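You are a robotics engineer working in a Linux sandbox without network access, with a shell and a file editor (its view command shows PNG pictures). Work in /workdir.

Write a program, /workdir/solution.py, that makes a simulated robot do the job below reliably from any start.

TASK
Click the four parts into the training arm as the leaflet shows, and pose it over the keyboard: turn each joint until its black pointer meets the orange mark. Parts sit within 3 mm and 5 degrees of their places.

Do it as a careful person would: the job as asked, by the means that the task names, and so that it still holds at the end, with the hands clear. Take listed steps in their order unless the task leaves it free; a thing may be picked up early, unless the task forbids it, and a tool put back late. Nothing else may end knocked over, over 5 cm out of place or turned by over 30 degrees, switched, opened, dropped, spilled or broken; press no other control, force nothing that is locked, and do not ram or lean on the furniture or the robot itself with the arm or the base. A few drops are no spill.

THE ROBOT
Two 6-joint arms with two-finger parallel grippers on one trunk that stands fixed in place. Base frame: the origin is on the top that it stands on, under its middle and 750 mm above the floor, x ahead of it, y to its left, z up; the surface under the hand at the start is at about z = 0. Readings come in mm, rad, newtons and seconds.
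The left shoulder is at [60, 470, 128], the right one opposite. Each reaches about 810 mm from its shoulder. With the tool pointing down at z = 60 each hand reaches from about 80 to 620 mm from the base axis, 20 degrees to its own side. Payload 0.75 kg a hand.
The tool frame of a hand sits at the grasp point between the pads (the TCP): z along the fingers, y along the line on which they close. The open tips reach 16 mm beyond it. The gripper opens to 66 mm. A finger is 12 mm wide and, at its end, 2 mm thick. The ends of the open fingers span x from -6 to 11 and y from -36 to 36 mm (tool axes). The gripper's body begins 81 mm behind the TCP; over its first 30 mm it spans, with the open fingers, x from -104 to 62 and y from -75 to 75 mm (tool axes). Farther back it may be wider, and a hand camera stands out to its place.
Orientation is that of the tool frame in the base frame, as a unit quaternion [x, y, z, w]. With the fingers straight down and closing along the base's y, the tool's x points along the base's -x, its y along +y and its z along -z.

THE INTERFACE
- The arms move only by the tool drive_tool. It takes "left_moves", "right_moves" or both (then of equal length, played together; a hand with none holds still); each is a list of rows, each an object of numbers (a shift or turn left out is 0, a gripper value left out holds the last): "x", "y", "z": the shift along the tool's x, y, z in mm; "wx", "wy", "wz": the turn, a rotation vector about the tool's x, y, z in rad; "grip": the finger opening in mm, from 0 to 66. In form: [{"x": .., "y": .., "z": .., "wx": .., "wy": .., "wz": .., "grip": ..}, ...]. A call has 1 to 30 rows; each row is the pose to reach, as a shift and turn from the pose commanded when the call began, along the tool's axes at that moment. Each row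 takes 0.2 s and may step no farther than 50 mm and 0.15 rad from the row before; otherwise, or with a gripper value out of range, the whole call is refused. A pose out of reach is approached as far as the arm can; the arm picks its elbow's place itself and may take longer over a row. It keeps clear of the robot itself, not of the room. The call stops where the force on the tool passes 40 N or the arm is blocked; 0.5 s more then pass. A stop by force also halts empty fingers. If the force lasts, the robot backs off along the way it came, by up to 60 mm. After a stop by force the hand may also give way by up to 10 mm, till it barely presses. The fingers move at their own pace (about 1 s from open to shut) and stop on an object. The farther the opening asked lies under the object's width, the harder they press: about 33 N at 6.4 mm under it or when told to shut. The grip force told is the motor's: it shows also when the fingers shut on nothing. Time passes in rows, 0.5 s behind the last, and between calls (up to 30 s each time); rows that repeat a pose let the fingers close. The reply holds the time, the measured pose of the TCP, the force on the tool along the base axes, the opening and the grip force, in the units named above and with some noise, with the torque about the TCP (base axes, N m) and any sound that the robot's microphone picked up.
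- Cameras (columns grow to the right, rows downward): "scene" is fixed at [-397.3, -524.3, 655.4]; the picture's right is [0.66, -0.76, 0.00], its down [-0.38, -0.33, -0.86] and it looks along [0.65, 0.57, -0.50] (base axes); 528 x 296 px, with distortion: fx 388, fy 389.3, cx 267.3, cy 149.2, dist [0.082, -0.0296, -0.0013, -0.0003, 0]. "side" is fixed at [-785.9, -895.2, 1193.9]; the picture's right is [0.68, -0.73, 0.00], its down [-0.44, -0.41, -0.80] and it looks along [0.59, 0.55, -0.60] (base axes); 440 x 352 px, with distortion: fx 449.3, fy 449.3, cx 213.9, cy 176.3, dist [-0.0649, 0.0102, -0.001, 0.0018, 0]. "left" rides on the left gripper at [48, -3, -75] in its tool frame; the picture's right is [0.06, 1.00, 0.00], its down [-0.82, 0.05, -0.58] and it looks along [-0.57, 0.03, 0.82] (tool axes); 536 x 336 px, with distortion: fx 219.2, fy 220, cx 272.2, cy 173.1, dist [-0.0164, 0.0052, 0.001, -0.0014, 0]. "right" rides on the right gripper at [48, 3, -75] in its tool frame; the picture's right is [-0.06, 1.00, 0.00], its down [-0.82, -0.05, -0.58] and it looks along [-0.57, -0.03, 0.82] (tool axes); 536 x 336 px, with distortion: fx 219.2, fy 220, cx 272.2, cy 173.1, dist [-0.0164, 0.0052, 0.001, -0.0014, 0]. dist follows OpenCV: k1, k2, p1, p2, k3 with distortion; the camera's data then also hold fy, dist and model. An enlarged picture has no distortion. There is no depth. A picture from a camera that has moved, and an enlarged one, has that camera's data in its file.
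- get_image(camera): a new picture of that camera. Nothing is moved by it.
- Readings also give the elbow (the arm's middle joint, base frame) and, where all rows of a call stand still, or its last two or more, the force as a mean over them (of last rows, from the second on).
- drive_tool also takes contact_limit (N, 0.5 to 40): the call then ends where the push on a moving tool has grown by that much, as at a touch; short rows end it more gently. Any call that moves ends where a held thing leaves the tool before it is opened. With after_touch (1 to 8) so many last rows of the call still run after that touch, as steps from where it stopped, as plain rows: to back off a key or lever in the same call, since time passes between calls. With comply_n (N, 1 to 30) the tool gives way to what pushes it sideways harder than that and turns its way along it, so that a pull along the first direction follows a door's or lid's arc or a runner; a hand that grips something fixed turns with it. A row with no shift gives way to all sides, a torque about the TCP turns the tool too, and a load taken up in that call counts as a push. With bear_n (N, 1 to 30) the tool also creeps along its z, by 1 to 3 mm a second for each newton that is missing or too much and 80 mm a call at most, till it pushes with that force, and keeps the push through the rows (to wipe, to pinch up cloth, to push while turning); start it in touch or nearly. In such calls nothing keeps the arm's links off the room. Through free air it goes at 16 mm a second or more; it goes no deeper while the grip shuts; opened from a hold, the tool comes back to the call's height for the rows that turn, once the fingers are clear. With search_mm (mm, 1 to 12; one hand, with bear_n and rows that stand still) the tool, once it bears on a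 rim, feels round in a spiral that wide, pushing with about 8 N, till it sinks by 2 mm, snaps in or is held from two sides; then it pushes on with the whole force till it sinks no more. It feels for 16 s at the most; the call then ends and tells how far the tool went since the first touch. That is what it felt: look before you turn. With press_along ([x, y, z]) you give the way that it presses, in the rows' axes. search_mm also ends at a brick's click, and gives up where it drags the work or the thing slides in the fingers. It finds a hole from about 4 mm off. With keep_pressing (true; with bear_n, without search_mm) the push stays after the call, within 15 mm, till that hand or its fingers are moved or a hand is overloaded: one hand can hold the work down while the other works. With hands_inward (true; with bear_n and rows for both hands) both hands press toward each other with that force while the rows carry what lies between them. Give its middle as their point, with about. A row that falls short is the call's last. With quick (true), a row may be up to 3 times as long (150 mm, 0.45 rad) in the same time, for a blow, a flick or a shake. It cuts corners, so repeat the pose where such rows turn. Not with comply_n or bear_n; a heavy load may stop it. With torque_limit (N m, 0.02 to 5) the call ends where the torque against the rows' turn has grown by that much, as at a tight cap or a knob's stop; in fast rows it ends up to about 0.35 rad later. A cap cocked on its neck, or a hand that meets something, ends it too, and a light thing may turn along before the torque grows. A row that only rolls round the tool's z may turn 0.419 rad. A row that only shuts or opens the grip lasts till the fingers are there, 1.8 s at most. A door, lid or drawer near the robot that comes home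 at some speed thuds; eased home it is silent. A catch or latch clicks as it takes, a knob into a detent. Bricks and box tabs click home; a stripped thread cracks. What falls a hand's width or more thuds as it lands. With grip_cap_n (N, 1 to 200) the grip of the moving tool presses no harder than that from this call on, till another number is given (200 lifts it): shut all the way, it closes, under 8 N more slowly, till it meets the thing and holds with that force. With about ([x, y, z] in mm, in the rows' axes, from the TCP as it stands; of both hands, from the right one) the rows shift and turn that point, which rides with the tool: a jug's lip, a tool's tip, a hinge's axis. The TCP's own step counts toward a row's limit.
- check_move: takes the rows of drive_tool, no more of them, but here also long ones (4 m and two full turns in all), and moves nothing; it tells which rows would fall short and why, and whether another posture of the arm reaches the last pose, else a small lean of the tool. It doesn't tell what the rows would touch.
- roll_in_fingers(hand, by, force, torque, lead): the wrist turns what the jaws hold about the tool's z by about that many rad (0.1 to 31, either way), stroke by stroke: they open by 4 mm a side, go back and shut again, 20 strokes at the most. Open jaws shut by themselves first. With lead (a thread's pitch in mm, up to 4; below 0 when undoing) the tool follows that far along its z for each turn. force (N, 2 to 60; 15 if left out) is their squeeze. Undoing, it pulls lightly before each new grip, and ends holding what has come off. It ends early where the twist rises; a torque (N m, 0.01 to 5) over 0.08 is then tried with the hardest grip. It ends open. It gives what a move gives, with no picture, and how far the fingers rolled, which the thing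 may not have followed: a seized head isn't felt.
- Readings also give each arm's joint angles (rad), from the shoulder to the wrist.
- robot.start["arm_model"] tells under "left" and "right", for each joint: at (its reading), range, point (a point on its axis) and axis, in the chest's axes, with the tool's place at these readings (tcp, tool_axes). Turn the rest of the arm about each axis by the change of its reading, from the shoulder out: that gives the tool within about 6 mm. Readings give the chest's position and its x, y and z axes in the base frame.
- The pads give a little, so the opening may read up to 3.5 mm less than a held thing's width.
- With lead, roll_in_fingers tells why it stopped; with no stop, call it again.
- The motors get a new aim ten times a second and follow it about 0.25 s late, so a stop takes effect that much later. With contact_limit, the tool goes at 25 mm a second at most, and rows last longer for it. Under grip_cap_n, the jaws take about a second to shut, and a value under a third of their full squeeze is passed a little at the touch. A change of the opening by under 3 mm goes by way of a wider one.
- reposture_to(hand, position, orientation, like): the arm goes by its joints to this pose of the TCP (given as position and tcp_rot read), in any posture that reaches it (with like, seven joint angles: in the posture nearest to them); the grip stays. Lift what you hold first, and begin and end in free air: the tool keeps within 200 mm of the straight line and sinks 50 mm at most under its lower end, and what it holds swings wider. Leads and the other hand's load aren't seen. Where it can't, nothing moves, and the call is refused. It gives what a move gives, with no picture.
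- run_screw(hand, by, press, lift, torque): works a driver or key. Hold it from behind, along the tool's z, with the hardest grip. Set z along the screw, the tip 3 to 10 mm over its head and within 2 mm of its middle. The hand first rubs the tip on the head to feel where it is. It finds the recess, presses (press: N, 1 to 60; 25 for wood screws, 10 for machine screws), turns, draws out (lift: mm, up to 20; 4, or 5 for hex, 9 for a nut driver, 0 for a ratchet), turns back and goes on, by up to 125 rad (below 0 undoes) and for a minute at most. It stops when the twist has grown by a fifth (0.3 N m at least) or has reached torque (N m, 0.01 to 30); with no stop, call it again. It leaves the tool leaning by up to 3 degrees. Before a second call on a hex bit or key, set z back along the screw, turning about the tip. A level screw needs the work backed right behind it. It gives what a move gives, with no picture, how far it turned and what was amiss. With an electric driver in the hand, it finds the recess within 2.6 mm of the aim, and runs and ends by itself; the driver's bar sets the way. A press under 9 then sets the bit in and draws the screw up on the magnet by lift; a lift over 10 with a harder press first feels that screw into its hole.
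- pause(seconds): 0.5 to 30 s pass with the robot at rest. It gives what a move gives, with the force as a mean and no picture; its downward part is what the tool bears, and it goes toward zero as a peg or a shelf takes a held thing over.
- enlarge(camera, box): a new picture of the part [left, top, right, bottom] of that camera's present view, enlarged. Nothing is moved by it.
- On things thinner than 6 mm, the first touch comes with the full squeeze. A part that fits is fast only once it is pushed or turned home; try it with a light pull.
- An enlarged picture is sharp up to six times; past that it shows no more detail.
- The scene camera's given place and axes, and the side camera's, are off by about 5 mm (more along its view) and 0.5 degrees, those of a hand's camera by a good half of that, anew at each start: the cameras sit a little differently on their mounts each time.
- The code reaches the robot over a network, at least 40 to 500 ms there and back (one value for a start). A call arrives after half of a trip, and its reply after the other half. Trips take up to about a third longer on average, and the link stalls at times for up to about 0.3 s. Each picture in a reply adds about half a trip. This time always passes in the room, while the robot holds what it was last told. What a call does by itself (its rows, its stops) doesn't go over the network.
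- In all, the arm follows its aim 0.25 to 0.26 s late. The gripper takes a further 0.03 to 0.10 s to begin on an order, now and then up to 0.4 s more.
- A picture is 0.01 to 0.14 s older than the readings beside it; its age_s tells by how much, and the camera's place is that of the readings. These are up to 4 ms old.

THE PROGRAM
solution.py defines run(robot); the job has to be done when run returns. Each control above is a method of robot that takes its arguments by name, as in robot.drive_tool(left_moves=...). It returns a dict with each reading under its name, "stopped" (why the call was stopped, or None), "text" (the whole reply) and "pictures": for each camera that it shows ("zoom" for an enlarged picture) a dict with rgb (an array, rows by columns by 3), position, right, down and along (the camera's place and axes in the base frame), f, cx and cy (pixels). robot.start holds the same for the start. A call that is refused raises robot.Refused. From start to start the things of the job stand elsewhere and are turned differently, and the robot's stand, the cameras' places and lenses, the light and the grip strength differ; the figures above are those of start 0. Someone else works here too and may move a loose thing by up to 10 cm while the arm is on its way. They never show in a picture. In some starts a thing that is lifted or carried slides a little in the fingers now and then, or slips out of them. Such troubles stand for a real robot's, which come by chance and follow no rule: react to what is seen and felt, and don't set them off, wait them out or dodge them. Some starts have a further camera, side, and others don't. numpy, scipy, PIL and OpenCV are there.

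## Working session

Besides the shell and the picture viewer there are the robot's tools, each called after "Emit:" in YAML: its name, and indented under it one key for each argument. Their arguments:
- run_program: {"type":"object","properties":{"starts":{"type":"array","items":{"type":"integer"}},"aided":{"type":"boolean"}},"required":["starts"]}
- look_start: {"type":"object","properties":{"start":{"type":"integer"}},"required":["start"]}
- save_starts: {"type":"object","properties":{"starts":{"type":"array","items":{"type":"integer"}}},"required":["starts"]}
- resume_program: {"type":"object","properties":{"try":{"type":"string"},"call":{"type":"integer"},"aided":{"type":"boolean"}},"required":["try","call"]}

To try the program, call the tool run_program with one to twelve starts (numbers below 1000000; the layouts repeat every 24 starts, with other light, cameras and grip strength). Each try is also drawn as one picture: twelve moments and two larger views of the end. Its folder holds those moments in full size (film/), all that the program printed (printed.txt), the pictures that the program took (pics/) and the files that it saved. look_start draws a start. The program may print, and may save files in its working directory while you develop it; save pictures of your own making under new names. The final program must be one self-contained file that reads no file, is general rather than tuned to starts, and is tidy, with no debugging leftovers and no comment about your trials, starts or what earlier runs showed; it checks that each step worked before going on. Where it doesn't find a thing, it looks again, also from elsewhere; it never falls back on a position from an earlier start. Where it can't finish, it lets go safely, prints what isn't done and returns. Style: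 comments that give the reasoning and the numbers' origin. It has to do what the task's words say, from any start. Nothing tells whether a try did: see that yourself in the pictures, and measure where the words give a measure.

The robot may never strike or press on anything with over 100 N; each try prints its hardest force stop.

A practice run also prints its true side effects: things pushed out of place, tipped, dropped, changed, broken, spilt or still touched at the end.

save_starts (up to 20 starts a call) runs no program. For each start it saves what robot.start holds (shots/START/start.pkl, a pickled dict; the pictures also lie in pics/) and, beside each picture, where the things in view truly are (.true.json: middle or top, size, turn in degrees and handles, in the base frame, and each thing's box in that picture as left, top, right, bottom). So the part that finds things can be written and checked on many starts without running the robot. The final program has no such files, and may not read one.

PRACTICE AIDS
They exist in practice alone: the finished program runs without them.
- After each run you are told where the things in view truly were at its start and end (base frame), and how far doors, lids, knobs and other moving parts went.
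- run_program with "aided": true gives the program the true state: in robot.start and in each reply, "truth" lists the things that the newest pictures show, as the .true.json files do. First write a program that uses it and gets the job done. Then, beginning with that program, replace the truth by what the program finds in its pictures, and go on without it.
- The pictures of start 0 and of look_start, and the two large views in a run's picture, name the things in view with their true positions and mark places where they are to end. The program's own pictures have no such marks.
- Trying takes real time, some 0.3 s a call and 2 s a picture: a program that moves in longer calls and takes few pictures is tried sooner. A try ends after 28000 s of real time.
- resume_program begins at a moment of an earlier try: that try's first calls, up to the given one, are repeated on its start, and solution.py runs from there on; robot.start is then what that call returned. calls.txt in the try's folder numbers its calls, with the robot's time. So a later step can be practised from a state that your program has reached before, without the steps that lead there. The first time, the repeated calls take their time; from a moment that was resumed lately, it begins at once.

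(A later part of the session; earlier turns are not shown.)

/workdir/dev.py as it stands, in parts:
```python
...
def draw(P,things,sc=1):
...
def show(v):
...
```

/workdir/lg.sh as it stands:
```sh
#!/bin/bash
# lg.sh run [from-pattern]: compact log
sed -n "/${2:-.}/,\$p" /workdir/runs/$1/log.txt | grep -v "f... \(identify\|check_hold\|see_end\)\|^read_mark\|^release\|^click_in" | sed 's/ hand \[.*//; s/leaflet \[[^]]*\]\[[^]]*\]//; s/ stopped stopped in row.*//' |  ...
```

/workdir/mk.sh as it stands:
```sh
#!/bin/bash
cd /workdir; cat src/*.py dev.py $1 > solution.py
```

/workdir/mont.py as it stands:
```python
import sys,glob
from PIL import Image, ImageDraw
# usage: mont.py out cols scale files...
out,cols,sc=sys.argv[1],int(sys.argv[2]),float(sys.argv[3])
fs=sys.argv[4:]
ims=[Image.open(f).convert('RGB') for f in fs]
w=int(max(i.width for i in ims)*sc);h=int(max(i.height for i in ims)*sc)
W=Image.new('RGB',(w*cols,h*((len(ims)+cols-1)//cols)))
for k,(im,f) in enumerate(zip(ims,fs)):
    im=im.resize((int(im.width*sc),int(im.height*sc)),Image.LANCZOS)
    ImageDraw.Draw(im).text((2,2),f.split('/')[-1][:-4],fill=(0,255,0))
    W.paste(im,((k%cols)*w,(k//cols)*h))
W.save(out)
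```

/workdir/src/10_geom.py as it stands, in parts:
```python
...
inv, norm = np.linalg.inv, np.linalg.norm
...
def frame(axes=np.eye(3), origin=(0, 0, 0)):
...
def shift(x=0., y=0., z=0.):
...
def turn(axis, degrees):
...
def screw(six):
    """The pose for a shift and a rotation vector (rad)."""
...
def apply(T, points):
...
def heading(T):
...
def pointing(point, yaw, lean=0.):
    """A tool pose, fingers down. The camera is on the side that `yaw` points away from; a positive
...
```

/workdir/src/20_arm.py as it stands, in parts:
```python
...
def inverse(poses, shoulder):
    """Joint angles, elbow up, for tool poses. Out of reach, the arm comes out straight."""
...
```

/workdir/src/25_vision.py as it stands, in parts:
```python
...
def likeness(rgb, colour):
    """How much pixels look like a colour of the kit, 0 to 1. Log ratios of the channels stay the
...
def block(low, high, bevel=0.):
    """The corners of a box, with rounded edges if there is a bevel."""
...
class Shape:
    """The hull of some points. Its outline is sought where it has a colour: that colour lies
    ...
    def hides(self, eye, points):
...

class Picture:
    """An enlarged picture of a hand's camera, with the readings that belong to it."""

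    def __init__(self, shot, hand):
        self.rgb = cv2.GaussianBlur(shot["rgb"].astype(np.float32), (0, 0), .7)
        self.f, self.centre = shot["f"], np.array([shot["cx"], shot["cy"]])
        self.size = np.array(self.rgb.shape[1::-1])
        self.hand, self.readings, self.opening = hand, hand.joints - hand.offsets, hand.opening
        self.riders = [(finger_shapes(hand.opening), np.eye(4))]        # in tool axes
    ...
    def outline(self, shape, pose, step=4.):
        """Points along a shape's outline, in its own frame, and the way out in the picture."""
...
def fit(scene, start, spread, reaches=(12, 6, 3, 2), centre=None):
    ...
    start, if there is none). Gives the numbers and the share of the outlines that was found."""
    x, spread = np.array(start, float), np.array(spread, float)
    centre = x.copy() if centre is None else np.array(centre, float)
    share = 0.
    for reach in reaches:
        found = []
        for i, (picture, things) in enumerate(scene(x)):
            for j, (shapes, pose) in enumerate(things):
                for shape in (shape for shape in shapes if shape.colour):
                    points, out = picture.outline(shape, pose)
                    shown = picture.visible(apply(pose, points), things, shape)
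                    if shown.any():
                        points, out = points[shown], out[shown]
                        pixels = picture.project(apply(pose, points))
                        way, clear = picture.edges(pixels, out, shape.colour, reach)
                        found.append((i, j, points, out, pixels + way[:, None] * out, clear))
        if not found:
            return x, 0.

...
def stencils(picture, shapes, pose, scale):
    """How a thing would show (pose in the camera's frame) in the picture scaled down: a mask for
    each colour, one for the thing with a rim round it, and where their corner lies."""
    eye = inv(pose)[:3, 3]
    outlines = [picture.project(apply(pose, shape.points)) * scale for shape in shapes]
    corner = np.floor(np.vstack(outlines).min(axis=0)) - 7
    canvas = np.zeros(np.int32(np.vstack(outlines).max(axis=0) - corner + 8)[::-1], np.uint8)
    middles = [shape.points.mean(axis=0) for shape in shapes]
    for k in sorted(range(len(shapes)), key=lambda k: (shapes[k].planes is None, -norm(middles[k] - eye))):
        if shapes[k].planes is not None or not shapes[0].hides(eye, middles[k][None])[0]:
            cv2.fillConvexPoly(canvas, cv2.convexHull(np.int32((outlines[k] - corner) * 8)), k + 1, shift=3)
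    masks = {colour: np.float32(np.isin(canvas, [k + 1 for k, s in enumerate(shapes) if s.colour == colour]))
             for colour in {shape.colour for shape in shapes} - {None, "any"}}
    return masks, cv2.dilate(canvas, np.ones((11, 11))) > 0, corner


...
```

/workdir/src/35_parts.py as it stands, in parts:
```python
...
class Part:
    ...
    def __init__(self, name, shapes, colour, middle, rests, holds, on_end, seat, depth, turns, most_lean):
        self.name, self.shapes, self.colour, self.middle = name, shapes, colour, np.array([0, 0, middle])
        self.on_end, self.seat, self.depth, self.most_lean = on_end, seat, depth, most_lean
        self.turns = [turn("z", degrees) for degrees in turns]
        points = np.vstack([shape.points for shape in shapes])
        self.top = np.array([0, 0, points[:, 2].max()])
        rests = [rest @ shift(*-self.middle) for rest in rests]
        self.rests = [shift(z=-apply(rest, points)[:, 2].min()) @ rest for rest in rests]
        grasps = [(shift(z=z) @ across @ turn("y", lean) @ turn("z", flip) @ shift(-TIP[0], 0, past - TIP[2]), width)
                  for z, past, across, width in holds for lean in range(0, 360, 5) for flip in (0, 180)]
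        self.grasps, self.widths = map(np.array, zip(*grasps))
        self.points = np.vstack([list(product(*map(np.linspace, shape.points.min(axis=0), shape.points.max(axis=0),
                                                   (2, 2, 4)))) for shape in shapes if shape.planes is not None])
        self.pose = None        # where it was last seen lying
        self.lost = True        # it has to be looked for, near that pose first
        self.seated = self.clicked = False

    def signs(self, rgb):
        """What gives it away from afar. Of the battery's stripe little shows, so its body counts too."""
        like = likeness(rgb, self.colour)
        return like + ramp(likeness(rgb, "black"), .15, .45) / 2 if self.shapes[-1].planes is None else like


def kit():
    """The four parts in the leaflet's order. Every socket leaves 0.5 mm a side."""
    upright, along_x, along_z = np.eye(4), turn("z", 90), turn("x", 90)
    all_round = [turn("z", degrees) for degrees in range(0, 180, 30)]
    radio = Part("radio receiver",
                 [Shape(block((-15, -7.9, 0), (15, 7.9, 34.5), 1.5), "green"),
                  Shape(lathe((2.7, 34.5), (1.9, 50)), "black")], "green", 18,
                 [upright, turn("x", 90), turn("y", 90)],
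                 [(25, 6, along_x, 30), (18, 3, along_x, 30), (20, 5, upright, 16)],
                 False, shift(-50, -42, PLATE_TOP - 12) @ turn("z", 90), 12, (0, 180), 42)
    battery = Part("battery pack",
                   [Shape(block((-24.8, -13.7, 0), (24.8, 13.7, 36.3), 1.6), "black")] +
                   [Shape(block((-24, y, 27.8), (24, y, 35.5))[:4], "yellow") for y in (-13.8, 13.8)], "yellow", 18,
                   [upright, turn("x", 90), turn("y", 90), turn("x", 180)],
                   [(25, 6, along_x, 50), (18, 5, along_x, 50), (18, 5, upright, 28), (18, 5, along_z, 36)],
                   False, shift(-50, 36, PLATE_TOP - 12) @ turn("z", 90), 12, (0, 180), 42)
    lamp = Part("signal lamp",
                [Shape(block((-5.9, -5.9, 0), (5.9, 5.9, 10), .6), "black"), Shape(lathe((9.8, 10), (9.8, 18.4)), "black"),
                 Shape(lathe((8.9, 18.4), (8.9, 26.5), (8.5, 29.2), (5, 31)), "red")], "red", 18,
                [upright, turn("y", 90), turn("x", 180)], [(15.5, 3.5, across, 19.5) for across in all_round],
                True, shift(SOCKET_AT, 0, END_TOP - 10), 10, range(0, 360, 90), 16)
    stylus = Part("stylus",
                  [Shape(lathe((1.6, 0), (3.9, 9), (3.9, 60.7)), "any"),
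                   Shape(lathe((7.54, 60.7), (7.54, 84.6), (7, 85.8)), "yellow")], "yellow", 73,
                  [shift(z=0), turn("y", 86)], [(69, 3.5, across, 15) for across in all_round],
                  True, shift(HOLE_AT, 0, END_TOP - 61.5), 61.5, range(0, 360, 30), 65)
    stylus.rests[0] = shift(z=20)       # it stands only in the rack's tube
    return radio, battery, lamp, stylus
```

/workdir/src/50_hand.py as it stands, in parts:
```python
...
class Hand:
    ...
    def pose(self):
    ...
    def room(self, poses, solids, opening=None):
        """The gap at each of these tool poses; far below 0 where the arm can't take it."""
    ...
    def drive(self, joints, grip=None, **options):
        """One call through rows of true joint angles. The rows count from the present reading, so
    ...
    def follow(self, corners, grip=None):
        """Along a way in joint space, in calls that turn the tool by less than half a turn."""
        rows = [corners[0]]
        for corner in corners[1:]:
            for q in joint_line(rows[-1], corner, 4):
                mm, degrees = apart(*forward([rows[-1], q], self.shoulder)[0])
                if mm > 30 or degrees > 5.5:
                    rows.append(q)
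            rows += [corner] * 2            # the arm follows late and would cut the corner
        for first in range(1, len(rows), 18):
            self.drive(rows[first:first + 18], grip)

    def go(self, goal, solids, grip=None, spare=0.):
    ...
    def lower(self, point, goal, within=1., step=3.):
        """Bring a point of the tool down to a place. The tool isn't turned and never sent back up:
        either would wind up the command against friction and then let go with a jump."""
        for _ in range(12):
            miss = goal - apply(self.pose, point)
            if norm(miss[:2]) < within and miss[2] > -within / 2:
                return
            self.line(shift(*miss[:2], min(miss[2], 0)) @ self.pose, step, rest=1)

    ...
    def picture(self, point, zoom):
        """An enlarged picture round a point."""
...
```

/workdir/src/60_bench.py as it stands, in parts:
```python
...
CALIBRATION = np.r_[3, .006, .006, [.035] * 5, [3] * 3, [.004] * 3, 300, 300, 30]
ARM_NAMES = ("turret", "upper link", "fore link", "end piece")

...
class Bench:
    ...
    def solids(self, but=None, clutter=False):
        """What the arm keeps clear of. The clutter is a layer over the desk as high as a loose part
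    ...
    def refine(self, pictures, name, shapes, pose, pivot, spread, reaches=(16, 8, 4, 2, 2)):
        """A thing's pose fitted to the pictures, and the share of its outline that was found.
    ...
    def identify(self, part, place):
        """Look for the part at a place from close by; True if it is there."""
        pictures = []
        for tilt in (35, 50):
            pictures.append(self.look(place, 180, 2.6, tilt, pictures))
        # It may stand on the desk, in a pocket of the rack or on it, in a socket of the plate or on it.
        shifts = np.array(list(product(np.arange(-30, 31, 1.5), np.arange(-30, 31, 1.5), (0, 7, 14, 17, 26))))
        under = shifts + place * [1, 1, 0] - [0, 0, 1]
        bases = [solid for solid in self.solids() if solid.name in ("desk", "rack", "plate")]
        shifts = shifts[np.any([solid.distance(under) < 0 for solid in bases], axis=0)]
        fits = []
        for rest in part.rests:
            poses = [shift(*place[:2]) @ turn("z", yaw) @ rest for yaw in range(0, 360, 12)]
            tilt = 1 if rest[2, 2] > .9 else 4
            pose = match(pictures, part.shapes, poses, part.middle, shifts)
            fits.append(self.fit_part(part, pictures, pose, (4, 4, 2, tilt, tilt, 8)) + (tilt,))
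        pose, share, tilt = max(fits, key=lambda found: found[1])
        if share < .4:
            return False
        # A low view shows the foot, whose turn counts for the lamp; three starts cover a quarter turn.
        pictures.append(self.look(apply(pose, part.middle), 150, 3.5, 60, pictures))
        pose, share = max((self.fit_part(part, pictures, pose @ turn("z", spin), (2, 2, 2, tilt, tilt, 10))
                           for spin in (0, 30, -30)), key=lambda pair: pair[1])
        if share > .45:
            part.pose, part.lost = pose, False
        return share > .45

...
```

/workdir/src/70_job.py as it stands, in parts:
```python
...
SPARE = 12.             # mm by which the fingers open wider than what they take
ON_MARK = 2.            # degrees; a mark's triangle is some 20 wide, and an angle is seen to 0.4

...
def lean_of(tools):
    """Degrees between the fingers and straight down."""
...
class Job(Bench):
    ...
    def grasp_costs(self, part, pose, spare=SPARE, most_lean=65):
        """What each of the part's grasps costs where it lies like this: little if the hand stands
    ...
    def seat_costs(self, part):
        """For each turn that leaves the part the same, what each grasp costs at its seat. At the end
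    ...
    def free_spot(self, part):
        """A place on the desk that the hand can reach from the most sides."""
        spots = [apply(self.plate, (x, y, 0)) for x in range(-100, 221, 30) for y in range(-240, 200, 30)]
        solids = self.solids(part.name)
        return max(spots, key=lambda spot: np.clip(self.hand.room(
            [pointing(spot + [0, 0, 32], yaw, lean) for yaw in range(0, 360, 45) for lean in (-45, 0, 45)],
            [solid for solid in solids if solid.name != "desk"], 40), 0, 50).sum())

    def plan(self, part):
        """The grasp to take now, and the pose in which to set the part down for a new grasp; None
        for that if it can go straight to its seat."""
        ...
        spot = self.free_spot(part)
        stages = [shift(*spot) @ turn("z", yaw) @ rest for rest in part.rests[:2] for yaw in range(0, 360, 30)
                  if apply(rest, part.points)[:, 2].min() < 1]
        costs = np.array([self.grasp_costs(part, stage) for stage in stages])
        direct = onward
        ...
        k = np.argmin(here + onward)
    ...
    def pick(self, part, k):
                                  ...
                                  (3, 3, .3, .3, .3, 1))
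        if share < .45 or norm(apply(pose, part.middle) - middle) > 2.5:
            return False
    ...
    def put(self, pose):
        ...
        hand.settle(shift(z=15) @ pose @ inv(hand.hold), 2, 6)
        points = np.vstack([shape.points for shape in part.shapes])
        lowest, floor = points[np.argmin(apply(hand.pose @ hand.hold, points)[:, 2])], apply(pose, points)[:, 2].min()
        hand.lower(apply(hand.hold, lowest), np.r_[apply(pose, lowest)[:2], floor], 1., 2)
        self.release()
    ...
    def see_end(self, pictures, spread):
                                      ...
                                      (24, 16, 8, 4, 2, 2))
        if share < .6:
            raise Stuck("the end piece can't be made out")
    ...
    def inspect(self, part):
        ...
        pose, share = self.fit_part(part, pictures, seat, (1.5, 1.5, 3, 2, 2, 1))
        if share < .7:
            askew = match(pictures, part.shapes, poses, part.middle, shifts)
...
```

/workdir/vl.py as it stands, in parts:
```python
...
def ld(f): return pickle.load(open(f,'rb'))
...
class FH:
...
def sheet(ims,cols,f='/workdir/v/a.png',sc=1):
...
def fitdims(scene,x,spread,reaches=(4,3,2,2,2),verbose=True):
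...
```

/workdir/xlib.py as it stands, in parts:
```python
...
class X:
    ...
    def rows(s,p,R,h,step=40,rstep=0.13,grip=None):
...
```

```bash
cd /workdir && R=runs/039_start21; ls $R | grep -i "f01[2-7]\|f037\|f042\|state"; python3 mont.py v/a.png 1 0.8 $R/f015_identify.jpg $R/f006_survey.jpg; cat runs/039_start9/calls.txt | tail -8 | cut -c1-400; echo == 3; ./lg.sh 039_start3 '^plan(sig' | grep -v "^  f.*see_end"; echo == 14;  ./lg.sh 039_start14 '^plan(bat' | head -40
```

```text
f012_identify.jpg
f013_identify.jpg
f014_identify.jpg
f015_identify.jpg
f016_identify.jpg
f017_identify.jpg
f037_pick.jpg
f042_inspect.jpg
state106.pkl
state111.pkl
state141.pkl
state146.pkl
state160.pkl
state166.pkl
state183.pkl
state189.pkl
state205.pkl
state211.pkl
state226.pkl
state232.pkl
state234.pkl
state236.pkl
state238.pkl
state240.pkl
state242.pkl
state244.pkl
state246.pkl
state248.pkl
state250.pkl
state252.pkl
state254.pkl
state86.pkl
24 53.5 s drive_tool
25 53.5 s enlarge
26 58.6 s drive_tool
27 62.0 s drive_tool
28 62.0 s enlarge
29 65.9 s drive_tool
30 67.1 s pause
31 68.9 s drive_tool
== 3
plan(signal) c292-292 t642 -> (74, None)
  f068 pick 0.77 [0.05, 0.09, -0.09, 0.1, 0.03, 0.02] [66]
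check_hold() c311-312 t671 -> None [ 1.9 -0.  17.9] y-179.9 t173.5
pick(signal, 74) c292-312 t671 -> True
check_hold() c318-319 t684 -> None [ 1.8 -0.  18.3] y180.0 t173.2
   miss [0.13, 0.1, 0.62]
drop_in(signal, [0. 0. 0.] y180.0 t0.0) c312-339 t710 -> None
  f079 inspect 0.84 [-0.55, 0.1, 0.11, 0.13, -1.04, 0.02] [75, 76]
inspect(signal) c339-345 t722 -> 0.10
   ** t746.2 heard: snap
press_home(signal, 0.10) c345-369 t760 -> None
  f082 inspect 0.84 [-0.05, 0.02, -0.42, -0.97, 0.08, 0.04] [78, 79]
inspect(signal) c369-374 t771 -> -0.42
  f083 fit_angles 0.76 [15.32, 61.49, -43.85, -14.59] [80, 81]
see_arm() c374-379 t779 -> None [ 15.3  61.5 -43.9 -14.6] | shoulder [61.5] elbow [-44.2] wrist [-15.0]  turret [15.4] arm [170.0, 160.0, 13
plan(stylus) c379-379 t779 -> (71, None)
  f084 pick 1.00 [-0.08, -0.29, -0.12, 0.0, 0.03, 0.03] [82]
check_hold() c392-393 t810 -> None [-2.7 -0.1 82.5] y-0.0 t175.9
pick(stylus, 71) c379-393 t810 -> True
check_hold() c398-399 t817 -> None [-2.7 -0.  82.4] y-0.1 t175.9
   miss [0.13, 0.24, -52.86]
drop_in(stylus, [0. 0. 0.] y0.0 t0.0) c393-444 t878 -> None
  f098 inspect 0.92 [0.35, 0.23, 1.92, 0.1, -0.05, 0.01] [94, 95]
inspect(stylus) c444-450 t891 -> 1.94
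   ** t917.2 heard: snap
press_home(stylus, 1.94) c450-464 t919 -> None
  f101 inspect 0.90 [-0.03, 0.2, 0.7, 0.14, 0.44, -0.03] [97, 98]
inspect(stylus) c464-471 t937 -> 0.70
  f102 fit_angles 0.67 [14.89, 61.8, -44.03, -14.72] [99, 100]
see_arm() c471-475 t945 -> None [ 14.9  61.8 -44.  -14.7] | shoulder [62.0] elbow [-44.5] wrist [-14.9]  turret [15.0] arm [170.0, 160.0, 13
Done.
real 1304 s pack [120.0, 196.0, 33.0][-90.0, 1] receiver [120.0, 118.0, 39.0][-90.0, 0] lamp [466.0, 234.0, 138.0][15.0, 3] stylus [492.0, 2
== 14
plan(battery) c115-115 t278 -> (574, [342.  351.2  13.8] y180.0 t90.0)
  f037 pick 0.43 [-0.29, -0.18, -0.32, 0.02, -0.01, -0.42] [37]
pick(battery, 574) c115-120 t300 -> False
identify(battery, [116.8 -38.2  13.4]) c120-128 t319 -> True [118.1 -20.   14.2] y-3.0 t91.7 | pack [107.0, -43.0, 14.0][-4.0, 90]
free_spot(battery) c128-128 t319 -> [342.  369.2   0. ]
plan(battery) c128-128 t319 -> (574, [342.  351.2  13.8] y180.0 t90.0)
  f045 pick 0.46 [-0.38, -0.27, -0.21, 0.03, -0.1, 0.09] [41]
check_hold() c141-142 t349 -> None [  1.7 -18.5   6.1] y0.2 t89.6
pick(battery, 574) c128-142 t349 -> True
check_hold() c145-146 t360 -> None [  1.8 -18.   14.1] y-0.0 t90.7
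put([342.  351.2  13.8] y180.0 t90.0) c142-154 t373 -> None
identify(battery, [341.2 369.7  12.4]) c154-162 t395 -> True [340.1 352.   13.6] y179.8 t89.4 | pack [339.0, 361.0, 14.0][179.0, 90]
plan(battery) c162-162 t395 -> (88, None)
  f057 pick 0.84 [-0.46, -0.5, -0.57, -0.2, 0.05, 0.12] [47]
check_hold() c173-174 t420 -> None [-14.6  -0.1  28.5] y-90.0 t139.1
pick(battery, 88) c162-174 t420 -> True
check_hold() c177-178 t434 -> None [-13.8  -0.   28.6] y-89.9 t140.2
   ** t447.3 heard: snap
   ** t447.3
press_in(battery, [0. 0. 0.] y0.0 t0.0) c174-188 t450 -> None
  f062 inspect 0.69 [-0.05, 0.66, 0.31, -1.31, 0.39, 0.82] [50, 51]
  f063 inspect 0.69 [-4.23, 0.35, -0.51, 4.34, 10.91, 0.68] [50, 51]
inspect(battery) c188-193 t461 -> 0.30
   ** t484.2 heard: click, click, click, click
   ** t485.2 heard: click
swing(.., [ 15.   -0.   45.  -44.8]) c193-206 t488 -> None
  f064 fit_angles 0.69 [14.75, 0.34, 45.11, -44.11] [52, 53]
see_arm() c206-212 t501 -> None [ 14.8   0.3  45.1 -44.1] | shoulder [0.2] elbow [45.0] wrist [-45.0]  turret [14.9] arm [170.0, 210.0, 13.0
   ** t521.7 heard: click, click, click, click
   ** t523.3 heard: click, click
swing(.., [ 15.   60.  -14.5 -44.1]) c212-232 t531 -> None
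  f065 fit_angles 0.81 [15.06, 60.22, -14.71, -44.92] [54, 55]
see_arm() c232-238 t543 -> None [ 15.1  60.2 -14.7 -44.9] | shoulder [60.2] elbow [-15.2] wrist [-45.0]  turret [15.7] arm [170.0, 210.0, 13
swing(.., [ 15.   60.  -45.  -44.9]) c238-240 t548 STUCK a move was refused: row 1 steps farther than a row can; nothing moved
  f066 fit_angles 0.73 [14.95, 60.36, -14.72, -44.85] [56, 57]
see_arm() c240-244 t557 -> None [ 14.9  60.4 -14.7 -44.9] | shoulder [60.2] elbow [-15.2] wrist [-45.0]  turret [15.1] arm [170.0, 210.0, 13
   ** t574.1 heard: click
   ** t576.9 heard: click
swing(.., [ 15.   60.  -45.  -44.9]) c244-262 t584 -> None
  f067 fit_angles 0.76 [14.91, 59.39, -44.4, -45.03] [58, 59]
```

View /workdir/v/a.png

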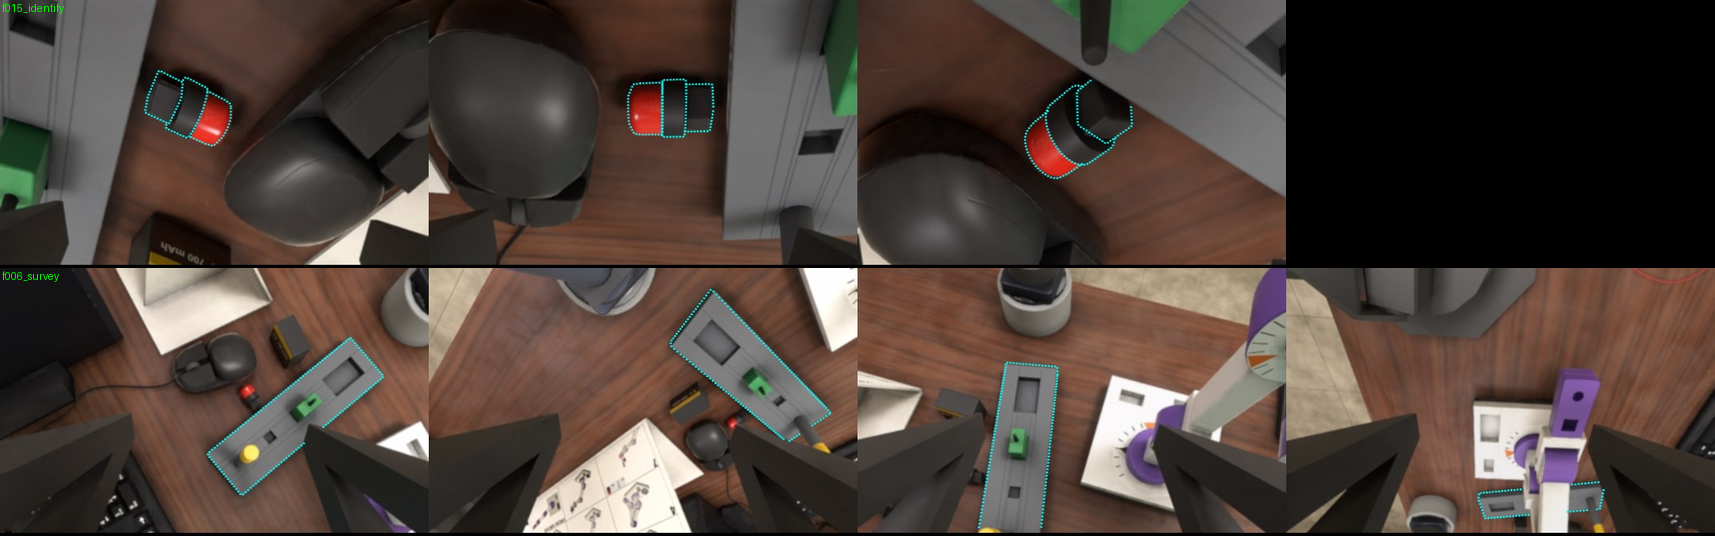

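```bash
cd /workdir && python3 mont.py v/a.png 3 0.8 runs/039_start21/f037_pick.jpg runs/039_start14/f037_pick.jpg runs/039_start14/f045_pick.jpg;  python3 mont.py v/b.png 2 0.7 runs/039_start21/f042_inspect.jpg runs/039_start14/f062_inspect.jpg
cat > oj.py <<'EOF'
"offline job from a checkpoint"
from vl import *
def job(run,call,at=None):
    run='/workdir/runs/'+run
    d=ld(run+'/state%d.pkl'%call); p=ld(run+'/p001.pkl')
    b=Job.__new__(Job); b.parts=kit(); b.overview=[]; b.__dict__.update(d['b'])
    for q,v in zip(b.parts,d['parts']): q.__dict__.update(v)
    h=b.hand=Hand.__new__(Hand); h.shoulder,h.offsets,h.mount=d['cal']; h.told_shoulder=p['told']; h.read=p['read']; h.opening=66; h.part=h.hold=None; h.rng=np.random.default_rng(0)
    o=b.other=Hand.__new__(Hand); o.shoulder=o.told_shoulder=shift(60,-470,128); o.offsets=np.zeros(6); o.read=pointing((170,-400,300),0)
    return b
def pics(b,run,ns):
    P=[]; h=FH(b.hand.mount); h.told_shoulder=b.hand.told_shoulder
    for n in ns:
        d=ld('/workdir/runs/%s/p%03d.pkl'%(run,n)); h.shoulder,h.offsets,h.mount,h.opening=d['shoulder'],d['offsets'],d['mount'],d['opening']
        h.joints=inverse(d['read'],h.told_shoulder)[0]+h.offsets
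        p=Picture(d['shot'],h); p.raw=d['shot']['rgb']; p.hold=d['hold']; P.append(p)
    return P
EOF
cat > t.py <<'EOF'
from oj import *
b=job('039_start21',232); p=b.parts[2]
tools=p.pose@p.grasps; able=(lean_of(tools)<65)&(abs(tools[:,2,1])<.2)
print(able.sum(), np.sort(np.unique(abs(tools[:,2,1]).round(2))))
for k in np.flatnonzero(able):
    if lean_of(tools[k])<25:
        r={s.name:round(min(b.hand.room(shift(z=z)@tools[k],[s],31.5)[0] for z in (0,15,35,60,90)),1) for s in b.solids(p.name)}
        print(k,round(lean_of(tools[k])),round(heading(tools[k])),{n:v for n,v in r.items() if v<6})
EOF
python3 t.py
```

```text
52 [0.03 0.47 0.53 0.85 0.88 1.  ]
170 25 96 {'desk': np.float64(5.1), 'stylus': np.float64(-18.7), 'rack': np.float64(4.4)}
171 25 -84 {'desk': np.float64(5.1), 'stylus': np.float64(-23.3), 'rack': np.float64(2.0)}
172 20 96 {'desk': np.float64(5.4), 'stylus': np.float64(-9.3)}
173 20 -84 {'desk': np.float64(5.4), 'stylus': np.float64(-14.2)}
174 15 96 {'desk': np.float64(5.7), 'stylus': np.float64(0.2)}
175 15 -84 {'desk': np.float64(5.7), 'stylus': np.float64(-4.7)}
176 10 96 {}
177 10 -84 {'stylus': np.float64(4.7)}
178 5 96 {'mouse': np.float64(5.1)}
179 5 -84 {'mouse': np.float64(5.1)}
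180 2 97 {'mouse': np.float64(2.1)}
181 2 -83 {'mouse': np.float64(2.1)}
182 5 97 {'mouse': np.float64(-0.8), 'leaflet': np.float64(-2.4)}
183 5 -83 {'mouse': np.float64(-0.8)}
184 10 97 {'desk': np.float64(5.9), 'mouse': np.float64(-3.7), 'leaflet': np.float64(-12.6)}
185 10 -83 {'desk': np.float64(5.9), 'mouse': np.float64(-3.7)}
186 15 97 {'desk': np.float64(5.6), 'mouse': np.float64(-6.5), 'leaflet': np.float64(-22.8)}
187 15 -83 {'desk': np.float64(5.6), 'mouse': np.float64(-6.5)}
188 20 97 {'arm': np.float64(-100.0), 'desk': np.float64(-100.0), 'keyboard': np.float64(-100.0), 'cables': np.float64(-100.0), 'monitor': np.float64(-100.0), 'computer': np.float64(-100.0), 'mouse': np.float64(-100.0), 'leaflet': np.float64(-100.0), 'fans': np.float64(-100.0), 'mast': np.float64(-100.0), 'plate': np.float64(-100.0), 'turret': np.float64(-100.0), 'upper link': np.float64(-100.0), 'fore link': np.float64(-100.0), 'end piece': np.float64(-100.0), 'radio receiver': np.float64(-100.0), 'battery pack': np.float64(-100.0), 'stylus': np.float64(-100.0), 'rack': np.float64(-100.0)}
189 20 -83 {'arm': np.float64(-100.0), 'desk': np.float64(-100.0), 'keyboard': np.float64(-100.0), 'cables': np.float64(-100.0), 'monitor': np.float64(-100.0), 'computer': np.float64(-100.0), 'mouse': np.float64(-100.0), 'leaflet': np.float64(-100.0), 'fans': np.float64(-100.0), 'mast': np.float64(-100.0), 'plate': np.float64(-100.0), 'turret': np.float64(-100.0), 'upper link': np.float64(-100.0), 'fore link': np.float64(-100.0), 'end piece': np.float64(-100.0), 'radio receiver': np.float64(-100.0), 'battery pack': np.float64(-100.0), 'stylus': np.float64(-100.0), 'rack': np.float64(-100.0)}
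```

View /workdir/v/a.png

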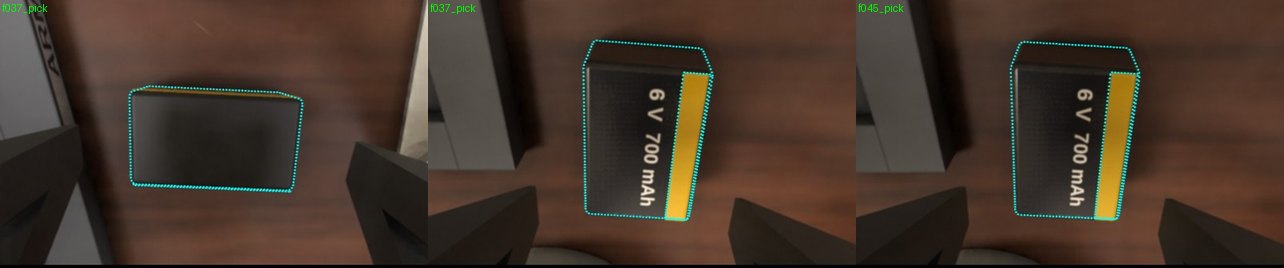

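View /workdir/v/b.png

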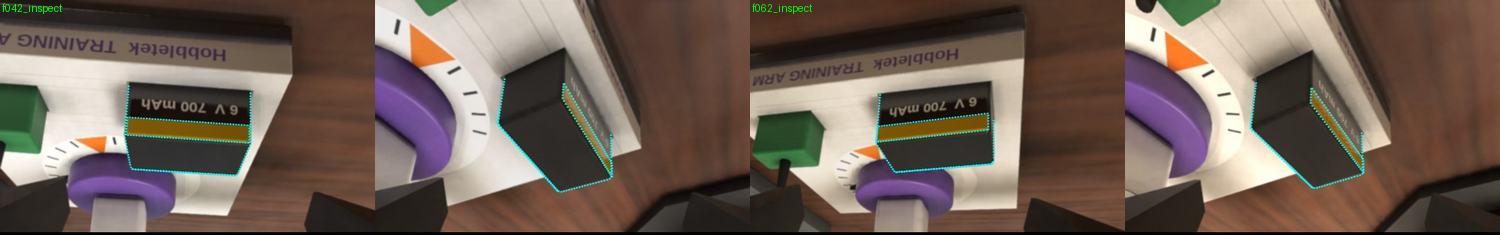

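```bash
cd /workdir && cat > t.py <<'EOF'
from oj import *
import time
b=job('039_start21',232); part=p=b.parts[2]
t=time.time()
here, onward = b.grasp_costs(part, part.pose), b.seat_costs(part).min(axis=0)
print('here',np.flatnonzero(here<99),'seat',np.flatnonzero(onward<99),time.time()-t)
spot=b.free_spot(part); print(spot,time.time()-t)
for spot in (spot,np.array([342,369,0.]),np.array([330,160,0.])):
  for rest in part.rests[:2]:
    c=np.array([b.grasp_costs(part,shift(*spot)@turn('z',yaw)@rest) for yaw in range(0,360,30)]).min(0)
    ks=np.flatnonzero(c<99); print(spot,[ (k//144,k%144//2*5) for k in ks if k%2==0 and k//144==1],time.time()-t)
print([(k//144,k%144//2*5) for k in np.flatnonzero(here<99)])
for r in part.rests: print(r, apply(r,part.points)[:,2].min())
EOF
python3 t.py | sed 's/np.int64//g'
```

```text
here [176 177 179 181] seat [ 68  69  70  71  72  73  74  75  76  77 500 501 502 503 504 505 506 507 508 509] 0.789874792098999
[110.34 359.13   0.  ] 2.81908917427063
[110.34 359.13   0.  ] [((1), (125)), ((1), (130)), ((1), (135)), ((1), (140)), ((1), (145)), ((1), (150)), ((1), (155)), ((1), (160)), ((1), (165)), ((1), (170)), ((1), (175)), ((1), (180)), ((1), (185)), ((1), (190)), ((1), (195)), ((1), (200)), ((1), (205)), ((1), (210)), ((1), (215)), ((1), (220)), ((1), (225)), ((1), (230))] 8.082029342651367
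[110.34 359.13   0.  ] [] 9.119239807128906
[342. 369.   0.] [((1), (125)), ((1), (130)), ((1), (135)), ((1), (140)), ((1), (145)), ((1), (150)), ((1), (155)), ((1), (160)), ((1), (165)), ((1), (170)), ((1), (175)), ((1), (180)), ((1), (185)), ((1), (190)), ((1), (195)), ((1), (200)), ((1), (205)), ((1), (210)), ((1), (215)), ((1), (220)), ((1), (225)), ((1), (230))] 15.064188480377197
[342. 369.   0.] [] 15.944582223892212
[330. 160.   0.] [((1), (190)), ((1), (195)), ((1), (200))] 20.748544216156006
[330. 160.   0.] [] 21.79100251197815
[((1), (80)), ((1), (80)), ((1), (85)), ((1), (90))]
[[1. 0. 0. 0.]
 [0. 1. 0. 0.]
 [0. 0. 1. 0.]
 [0. 0. 0. 1.]] 0.0
[[  0.    0.    1.  -18. ]
 [  0.    1.    0.    0. ]
 [ -1.    0.    0.    9.8]
 [  0.    0.    0.    1. ]] 0.0
[[ 1.  0.  0.  0.]
 [ 0. -1. -0.  0.]
 [ 0.  0. -1. 31.]
 [ 0.  0.  0.  1.]] 0.0
```

```bash
cd /workdir && cat > ed.py <<'EOF'
def sub(f,a,b,n=1):
    f='/workdir/src/'+f
    s=open(f).read(); assert s.count(a)>=1,(f,a); open(f,'w').write(s.replace(a,b,n))
EOF
python3 - <<'EOF'
from ed import sub
sub('25_vision.py','''                for shape in (shape for shape in shapes if shape.colour):
                    points, out = picture.outline(shape, pose)
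''','''                for shape in (shape for shape in facing_shapes(shapes, pose) if shape.colour):
                    points, out = picture.outline(shape, pose)
''')
sub('25_vision.py','''class Picture:''','''def facing_shapes(shapes, pose):
    """All but the labels on the far side of the body (the first shape); the pose is in the camera's frame."""
    return [shape for shape in shapes if shape.planes is not None
            or not shapes[0].hides(inv(pose)[:3, 3], shape.points.mean(axis=0, keepdims=True))[0]]


class Picture:''')
sub('25_vision.py','''    eye = inv(pose)[:3, 3]
    outlines =''','''    eye, shapes = inv(pose)[:3, 3], facing_shapes(shapes, pose)
    outlines =''')
sub('25_vision.py','''        if shapes[k].planes is not None or not shapes[0].hides(eye, middles[k][None])[0]:
            cv2.fillConvexPoly''','''        cv2.fillConvexPoly''')
sub('50_hand.py','''        for first in range(1, len(rows), 18):
            self.drive(rows[first:first + 18], grip)
''','''        for first in range(0, len(rows) - 1, 18):      # each call begins by catching up with the last one
            self.drive(rows[first:first + 19], grip)
''')
sub('50_hand.py','''        for _ in range(12):
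            miss = goal - apply(self.pose, point)
            if norm(miss[:2]) < within and miss[2] > -within / 2:
''','''        snaps = self.snaps
        for _ in range(12):
            miss = goal - apply(self.pose, point)
            if self.snaps > snaps or norm(miss[:2]) < within and miss[2] > -within / 2:
''')
sub('50_hand.py','''"""Bring a point of the tool down to a place. The tool isn't turned and never sent back up:
        either would''','''"""Bring a point of the tool down to a place, or till a part snaps in. The tool isn't turned
        and never sent back up: either would''')
sub('50_hand.py',''' wind up the command against friction and then let go with a jump."""''',''' wind up the command against friction and then let go
        with a jump."""''')
sub('70_job.py','''        stages = [shift(*spot) @ turn("z", yaw) @ rest for rest in part.rests[:2] for yaw in range(0, 360, 30)
                  if apply(rest, part.points)[:, 2].min() < 1]
''','''        rests = [rest for rest in part.rests[:2] if apply(rest, part.points)[:, 2].min() < 1]
        if abs(part.pose[2, 2]) < .2:       # on its side, a round part may have rolled to any turn
            rests.append(part.resting(frame(part.pose[:3, :3])))
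        stages = [shift(*spot) @ turn("z", yaw) @ rest for rest in rests for yaw in range(0, 360, 30)]
''')
sub('35_parts.py','''        points = np.vstack([shape.points for shape in shapes])
        self.top = np.array([0, 0, points[:, 2].max()])
        rests = [rest @ shift(*-self.middle) for rest in rests]
        self.rests = [shift(z=-apply(rest, points)[:, 2].min()) @ rest for rest in rests]
''','''        self.skin = np.vstack([shape.points for shape in shapes])
        self.top = np.array([0, 0, self.skin[:, 2].max()])
        self.rests = [self.resting(rest) for rest in rests]
''')
sub('35_parts.py','''    def signs(self, rgb):''','''    def resting(self, turned):
        """Its pose when it is turned like this and lies on the desk with its middle over the origin."""
        pose = turned @ shift(*-self.middle)
        return shift(z=-apply(pose, self.skin)[:, 2].min()) @ pose

    def signs(self, rgb):''')
sub('70_job.py','''        points = np.vstack([shape.points for shape in part.shapes])
        lowest, floor = points[np.argmin(apply(hand.pose @ hand.hold, points)[:, 2])], apply(pose, points)[:, 2].min()
''','''        lowest = part.skin[np.argmin(apply(hand.pose @ hand.hold, part.skin)[:, 2])]
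        floor = apply(pose, part.skin)[:, 2].min()
''')
sub('70_job.py','''        solids = self.solids(part.name)
        return max(spots,''','''        spots = [spot for spot in spots if norm(spot[:2] - self.hand.shoulder[:2, 3]) > 230]    # or the arm is cramped
        solids = self.solids(part.name)
        return max(spots,''')
sub('70_job.py','''ON_MARK = 2.            # degrees; a mark's triangle is some 20 wide, and an angle is seen to 0.4''','''ON_MARK = np.array([1.5, 1.5, 2, 2])    # degrees; a mark is some 20 wide, and the short links' angles are seen to 1''')
sub('70_job.py','share < .45 or norm(apply(pose, part.middle)','share < .4 or norm(apply(pose, part.middle)')
EOF
grep -n ON_MARK src/70_job.py; cat > t.py <<'EOF'
from oj import *
b=job('039_start21',232); p=b.parts[2]
k,st=b.plan(p); print(k,st)
for run,call,n in (('039_start21',111,36),('039_start14',115,37)):
    b=job(run,call); p=b.parts[1]; P=pics(b,run,[n]); m=apply(p.pose,p.middle)
    print([round(b.refine(P,p.name,p.shapes,shift(*d)@p.pose,shift(*m),(3,3,.3,.3,.3,1))[1],2) for d in ((0,0,0),(8,0,0),(0,8,0),(20,0,0),(0,20,0),(15,15,0),(-40,0,0),(0,-40,0))])
EOF
python3 t.py; ./mk.sh
```

```text
8:ON_MARK = np.array([1.5, 1.5, 2, 2])    # degrees; a mark is some 20 wide, and the short links' angles are seen to 1
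72:            wrong = due & (np.abs(self.angles - self.marks) > ON_MARK)
176 [[ -0.05   0.1   -0.99 338.23]
 [  0.47  -0.88  -0.11 391.09]
 [ -0.88  -0.47  -0.     9.84]
 [  0.     0.     0.     1.  ]]
[np.float32(0.62), np.float32(0.19), np.float32(0.28), np.float32(0.08), np.float32(0.24), np.float32(0.02), np.float32(0.0), np.float32(0.15)]
[np.float32(0.43), np.float32(0.27), np.float32(0.24), np.float32(0.26), np.float32(0.12), np.float32(0.07), np.float32(0.15), np.float32(0.15)]
```

```bash
cd /workdir && cat > t.py <<'EOF'
from oj import *
ims=[]
for run,call,n in (('039_start21',111,36),('039_start14',115,37)):
    b=job(run,call); p=b.parts[1]; P=pics(b,run,[n]); m=apply(p.pose,p.middle)
    pose=b.refine(P,p.name,p.shapes,p.pose,shift(*m),(3,3,.3,.3,.3,1))[0]
    T=inv(P[0].camera)@pose
    ims.append(draw(P[0],[(facing_shapes(p.shapes,T),T)],2,3,crop=(270,160,330,280)))
    ims.append(cv2.cvtColor(np.uint8(255*cv2.resize(likeness(P[0].rgb,'black'),None,fx=2,fy=2)),cv2.COLOR_GRAY2RGB)[40:600,210:870])
sheet(ims,2)
EOF
python3 t.py
```

```text
(no output)
```

View /workdir/v/a.png

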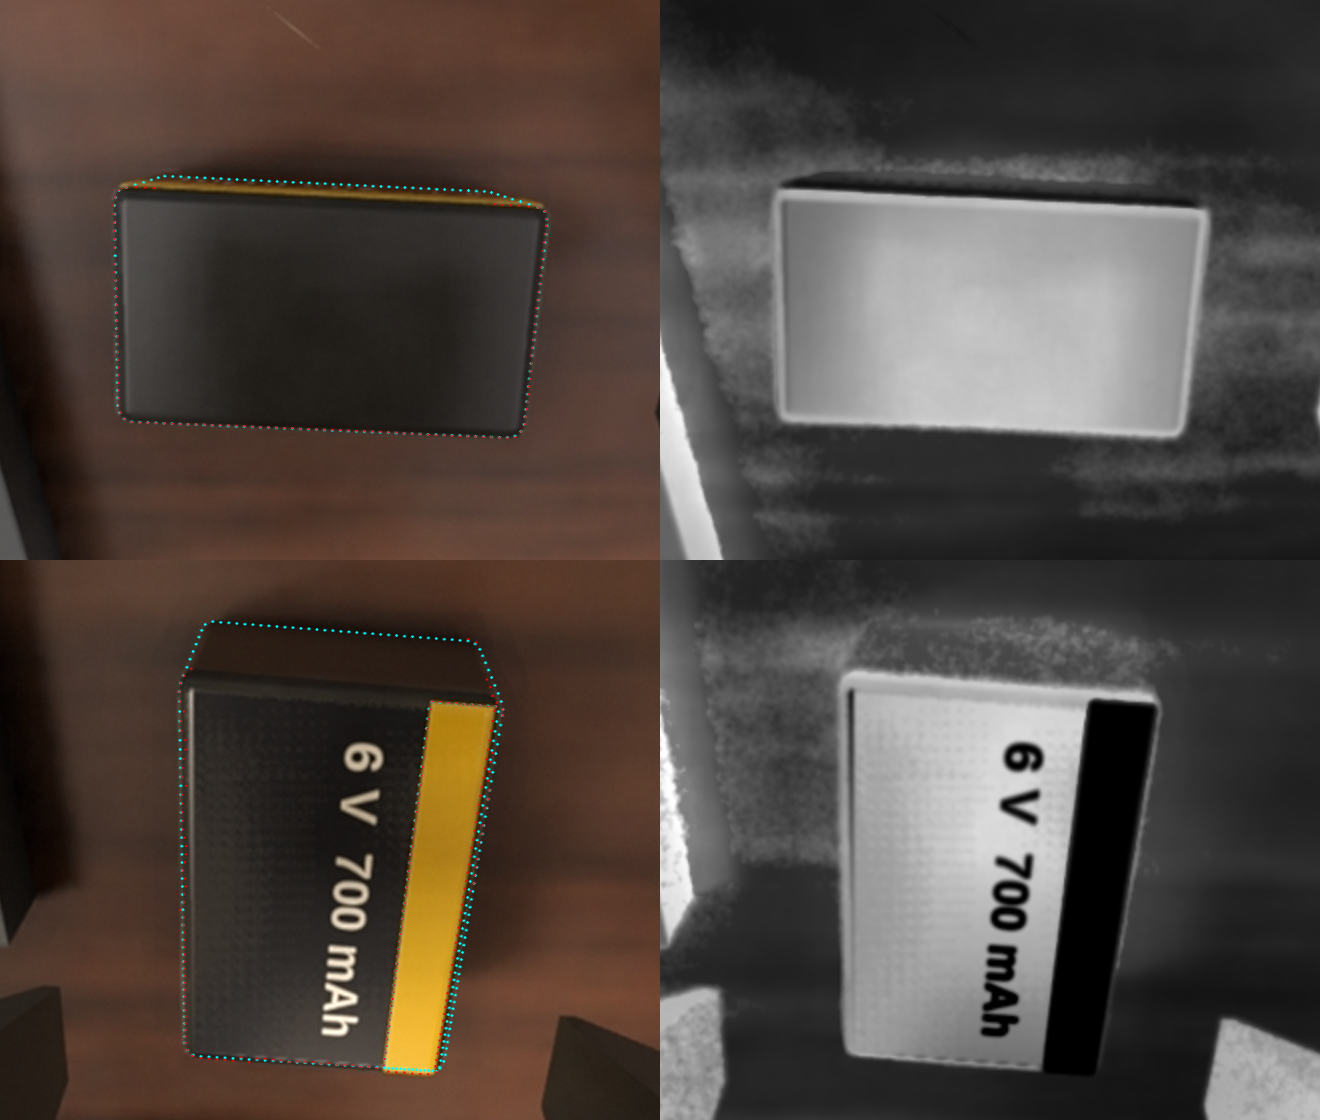

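```bash
cd /workdir && cat > t.py <<'EOF'
from oj import *
for run,call,ns in (('039_start14',115,[28,29,30,37]),('039_start21',111,[28,29,30]),('039_start14',162,[44,45,46])):
    b=job(run,call); p=b.parts[1]; P=pics(b,run,ns)
    def scene(x):
        sh=[Shape(block((-24.8,-13.7,0),(24.8,13.7,36.3),1.6),'black')]+[Shape(block((-x[6],y*x[9],x[7]),(x[6],y*x[9],x[8]))[:4],'yellow') for y in (-1,1)]
        return [(q,[(sh,inv(q.camera)@p.pose@screw(x[:6]))]) for q in P]
    print(fitdims(scene,[0]*6+[24,27.8,35.5,13.8],[1,1,1,.02,.02,.02,1,1,1,.3]))
EOF
python3 t.py
```

```text
share 0.57 median 0.31
(array([-0.27, -0.32,  0.3 ,  0.  , -0.01, -0.02, 24.03, 27.69, 34.83, 14.1 ]), array([0.1 , 0.22, 0.06, 0.01, 0.  , 0.01, 0.13, 0.11, 0.1 , 0.15]))
share 0.50 median 0.40
(array([-0.03, -0.07, -0.03, -0.  ,  0.  ,  0.  , 24.13, 27.52, 35.24, 13.58]), array([0.06, 0.09, 0.05, 0.  , 0.  , 0.  , 0.13, 0.17, 0.16, 0.11]))Traceback (most recent call last):
  File "/workdir/t.py", line 3, in <module>
    b=job(run,call); p=b.parts[1]; P=pics(b,run,ns)
  File "/workdir/oj.py", line 5, in job
    d=ld(run+'/state%d.pkl'%call); p=ld(run+'/p001.pkl')
  File "/workdir/vl.py", line 6, in ld
    def ld(f): return pickle.load(open(f,'rb'))
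                                  ~~~~^^^^^^^^
FileNotFoundError: [Errno 2] No such file or directory: '/workdir/runs/039_start14/state162.pkl'
```

```bash
cd /workdir && python3 - <<'EOF'
from ed import sub
sub('35_parts.py','block((-24, y, 27.8), (24, y, 35.5))[:4], "yellow") for y in (-13.8, 13.8)','block((-24, y, 27.6), (24, y, 35))[:4], "yellow") for y in (-13.8, 13.8)')
sub('70_job.py','share < .4 or norm(apply(pose, part.middle)','share < FOUND or norm(apply(pose, part.middle)')
sub('60_bench.py','''        if share < .4:
            return False''','''        if share < FOUND:
            return False''')
sub('60_bench.py','''        if share > .45:
            part.pose, part.lost = pose, False
        return share > .45''','''        if share > FOUND:
            part.pose, part.lost = pose, False
        return share > FOUND''')
sub('60_bench.py','''ARM_NAMES = (''','''# The share of a part's outline that has to show. The black battery mirrors the desk and shows as
# little as .45; an outline laid 8 mm or more beside a part finds under .3.
FOUND = .36
ARM_NAMES = (''')
sub('70_job.py','if share < .7:','if share < .6:')
EOF
./mk.sh
```

```text
(no output)
```

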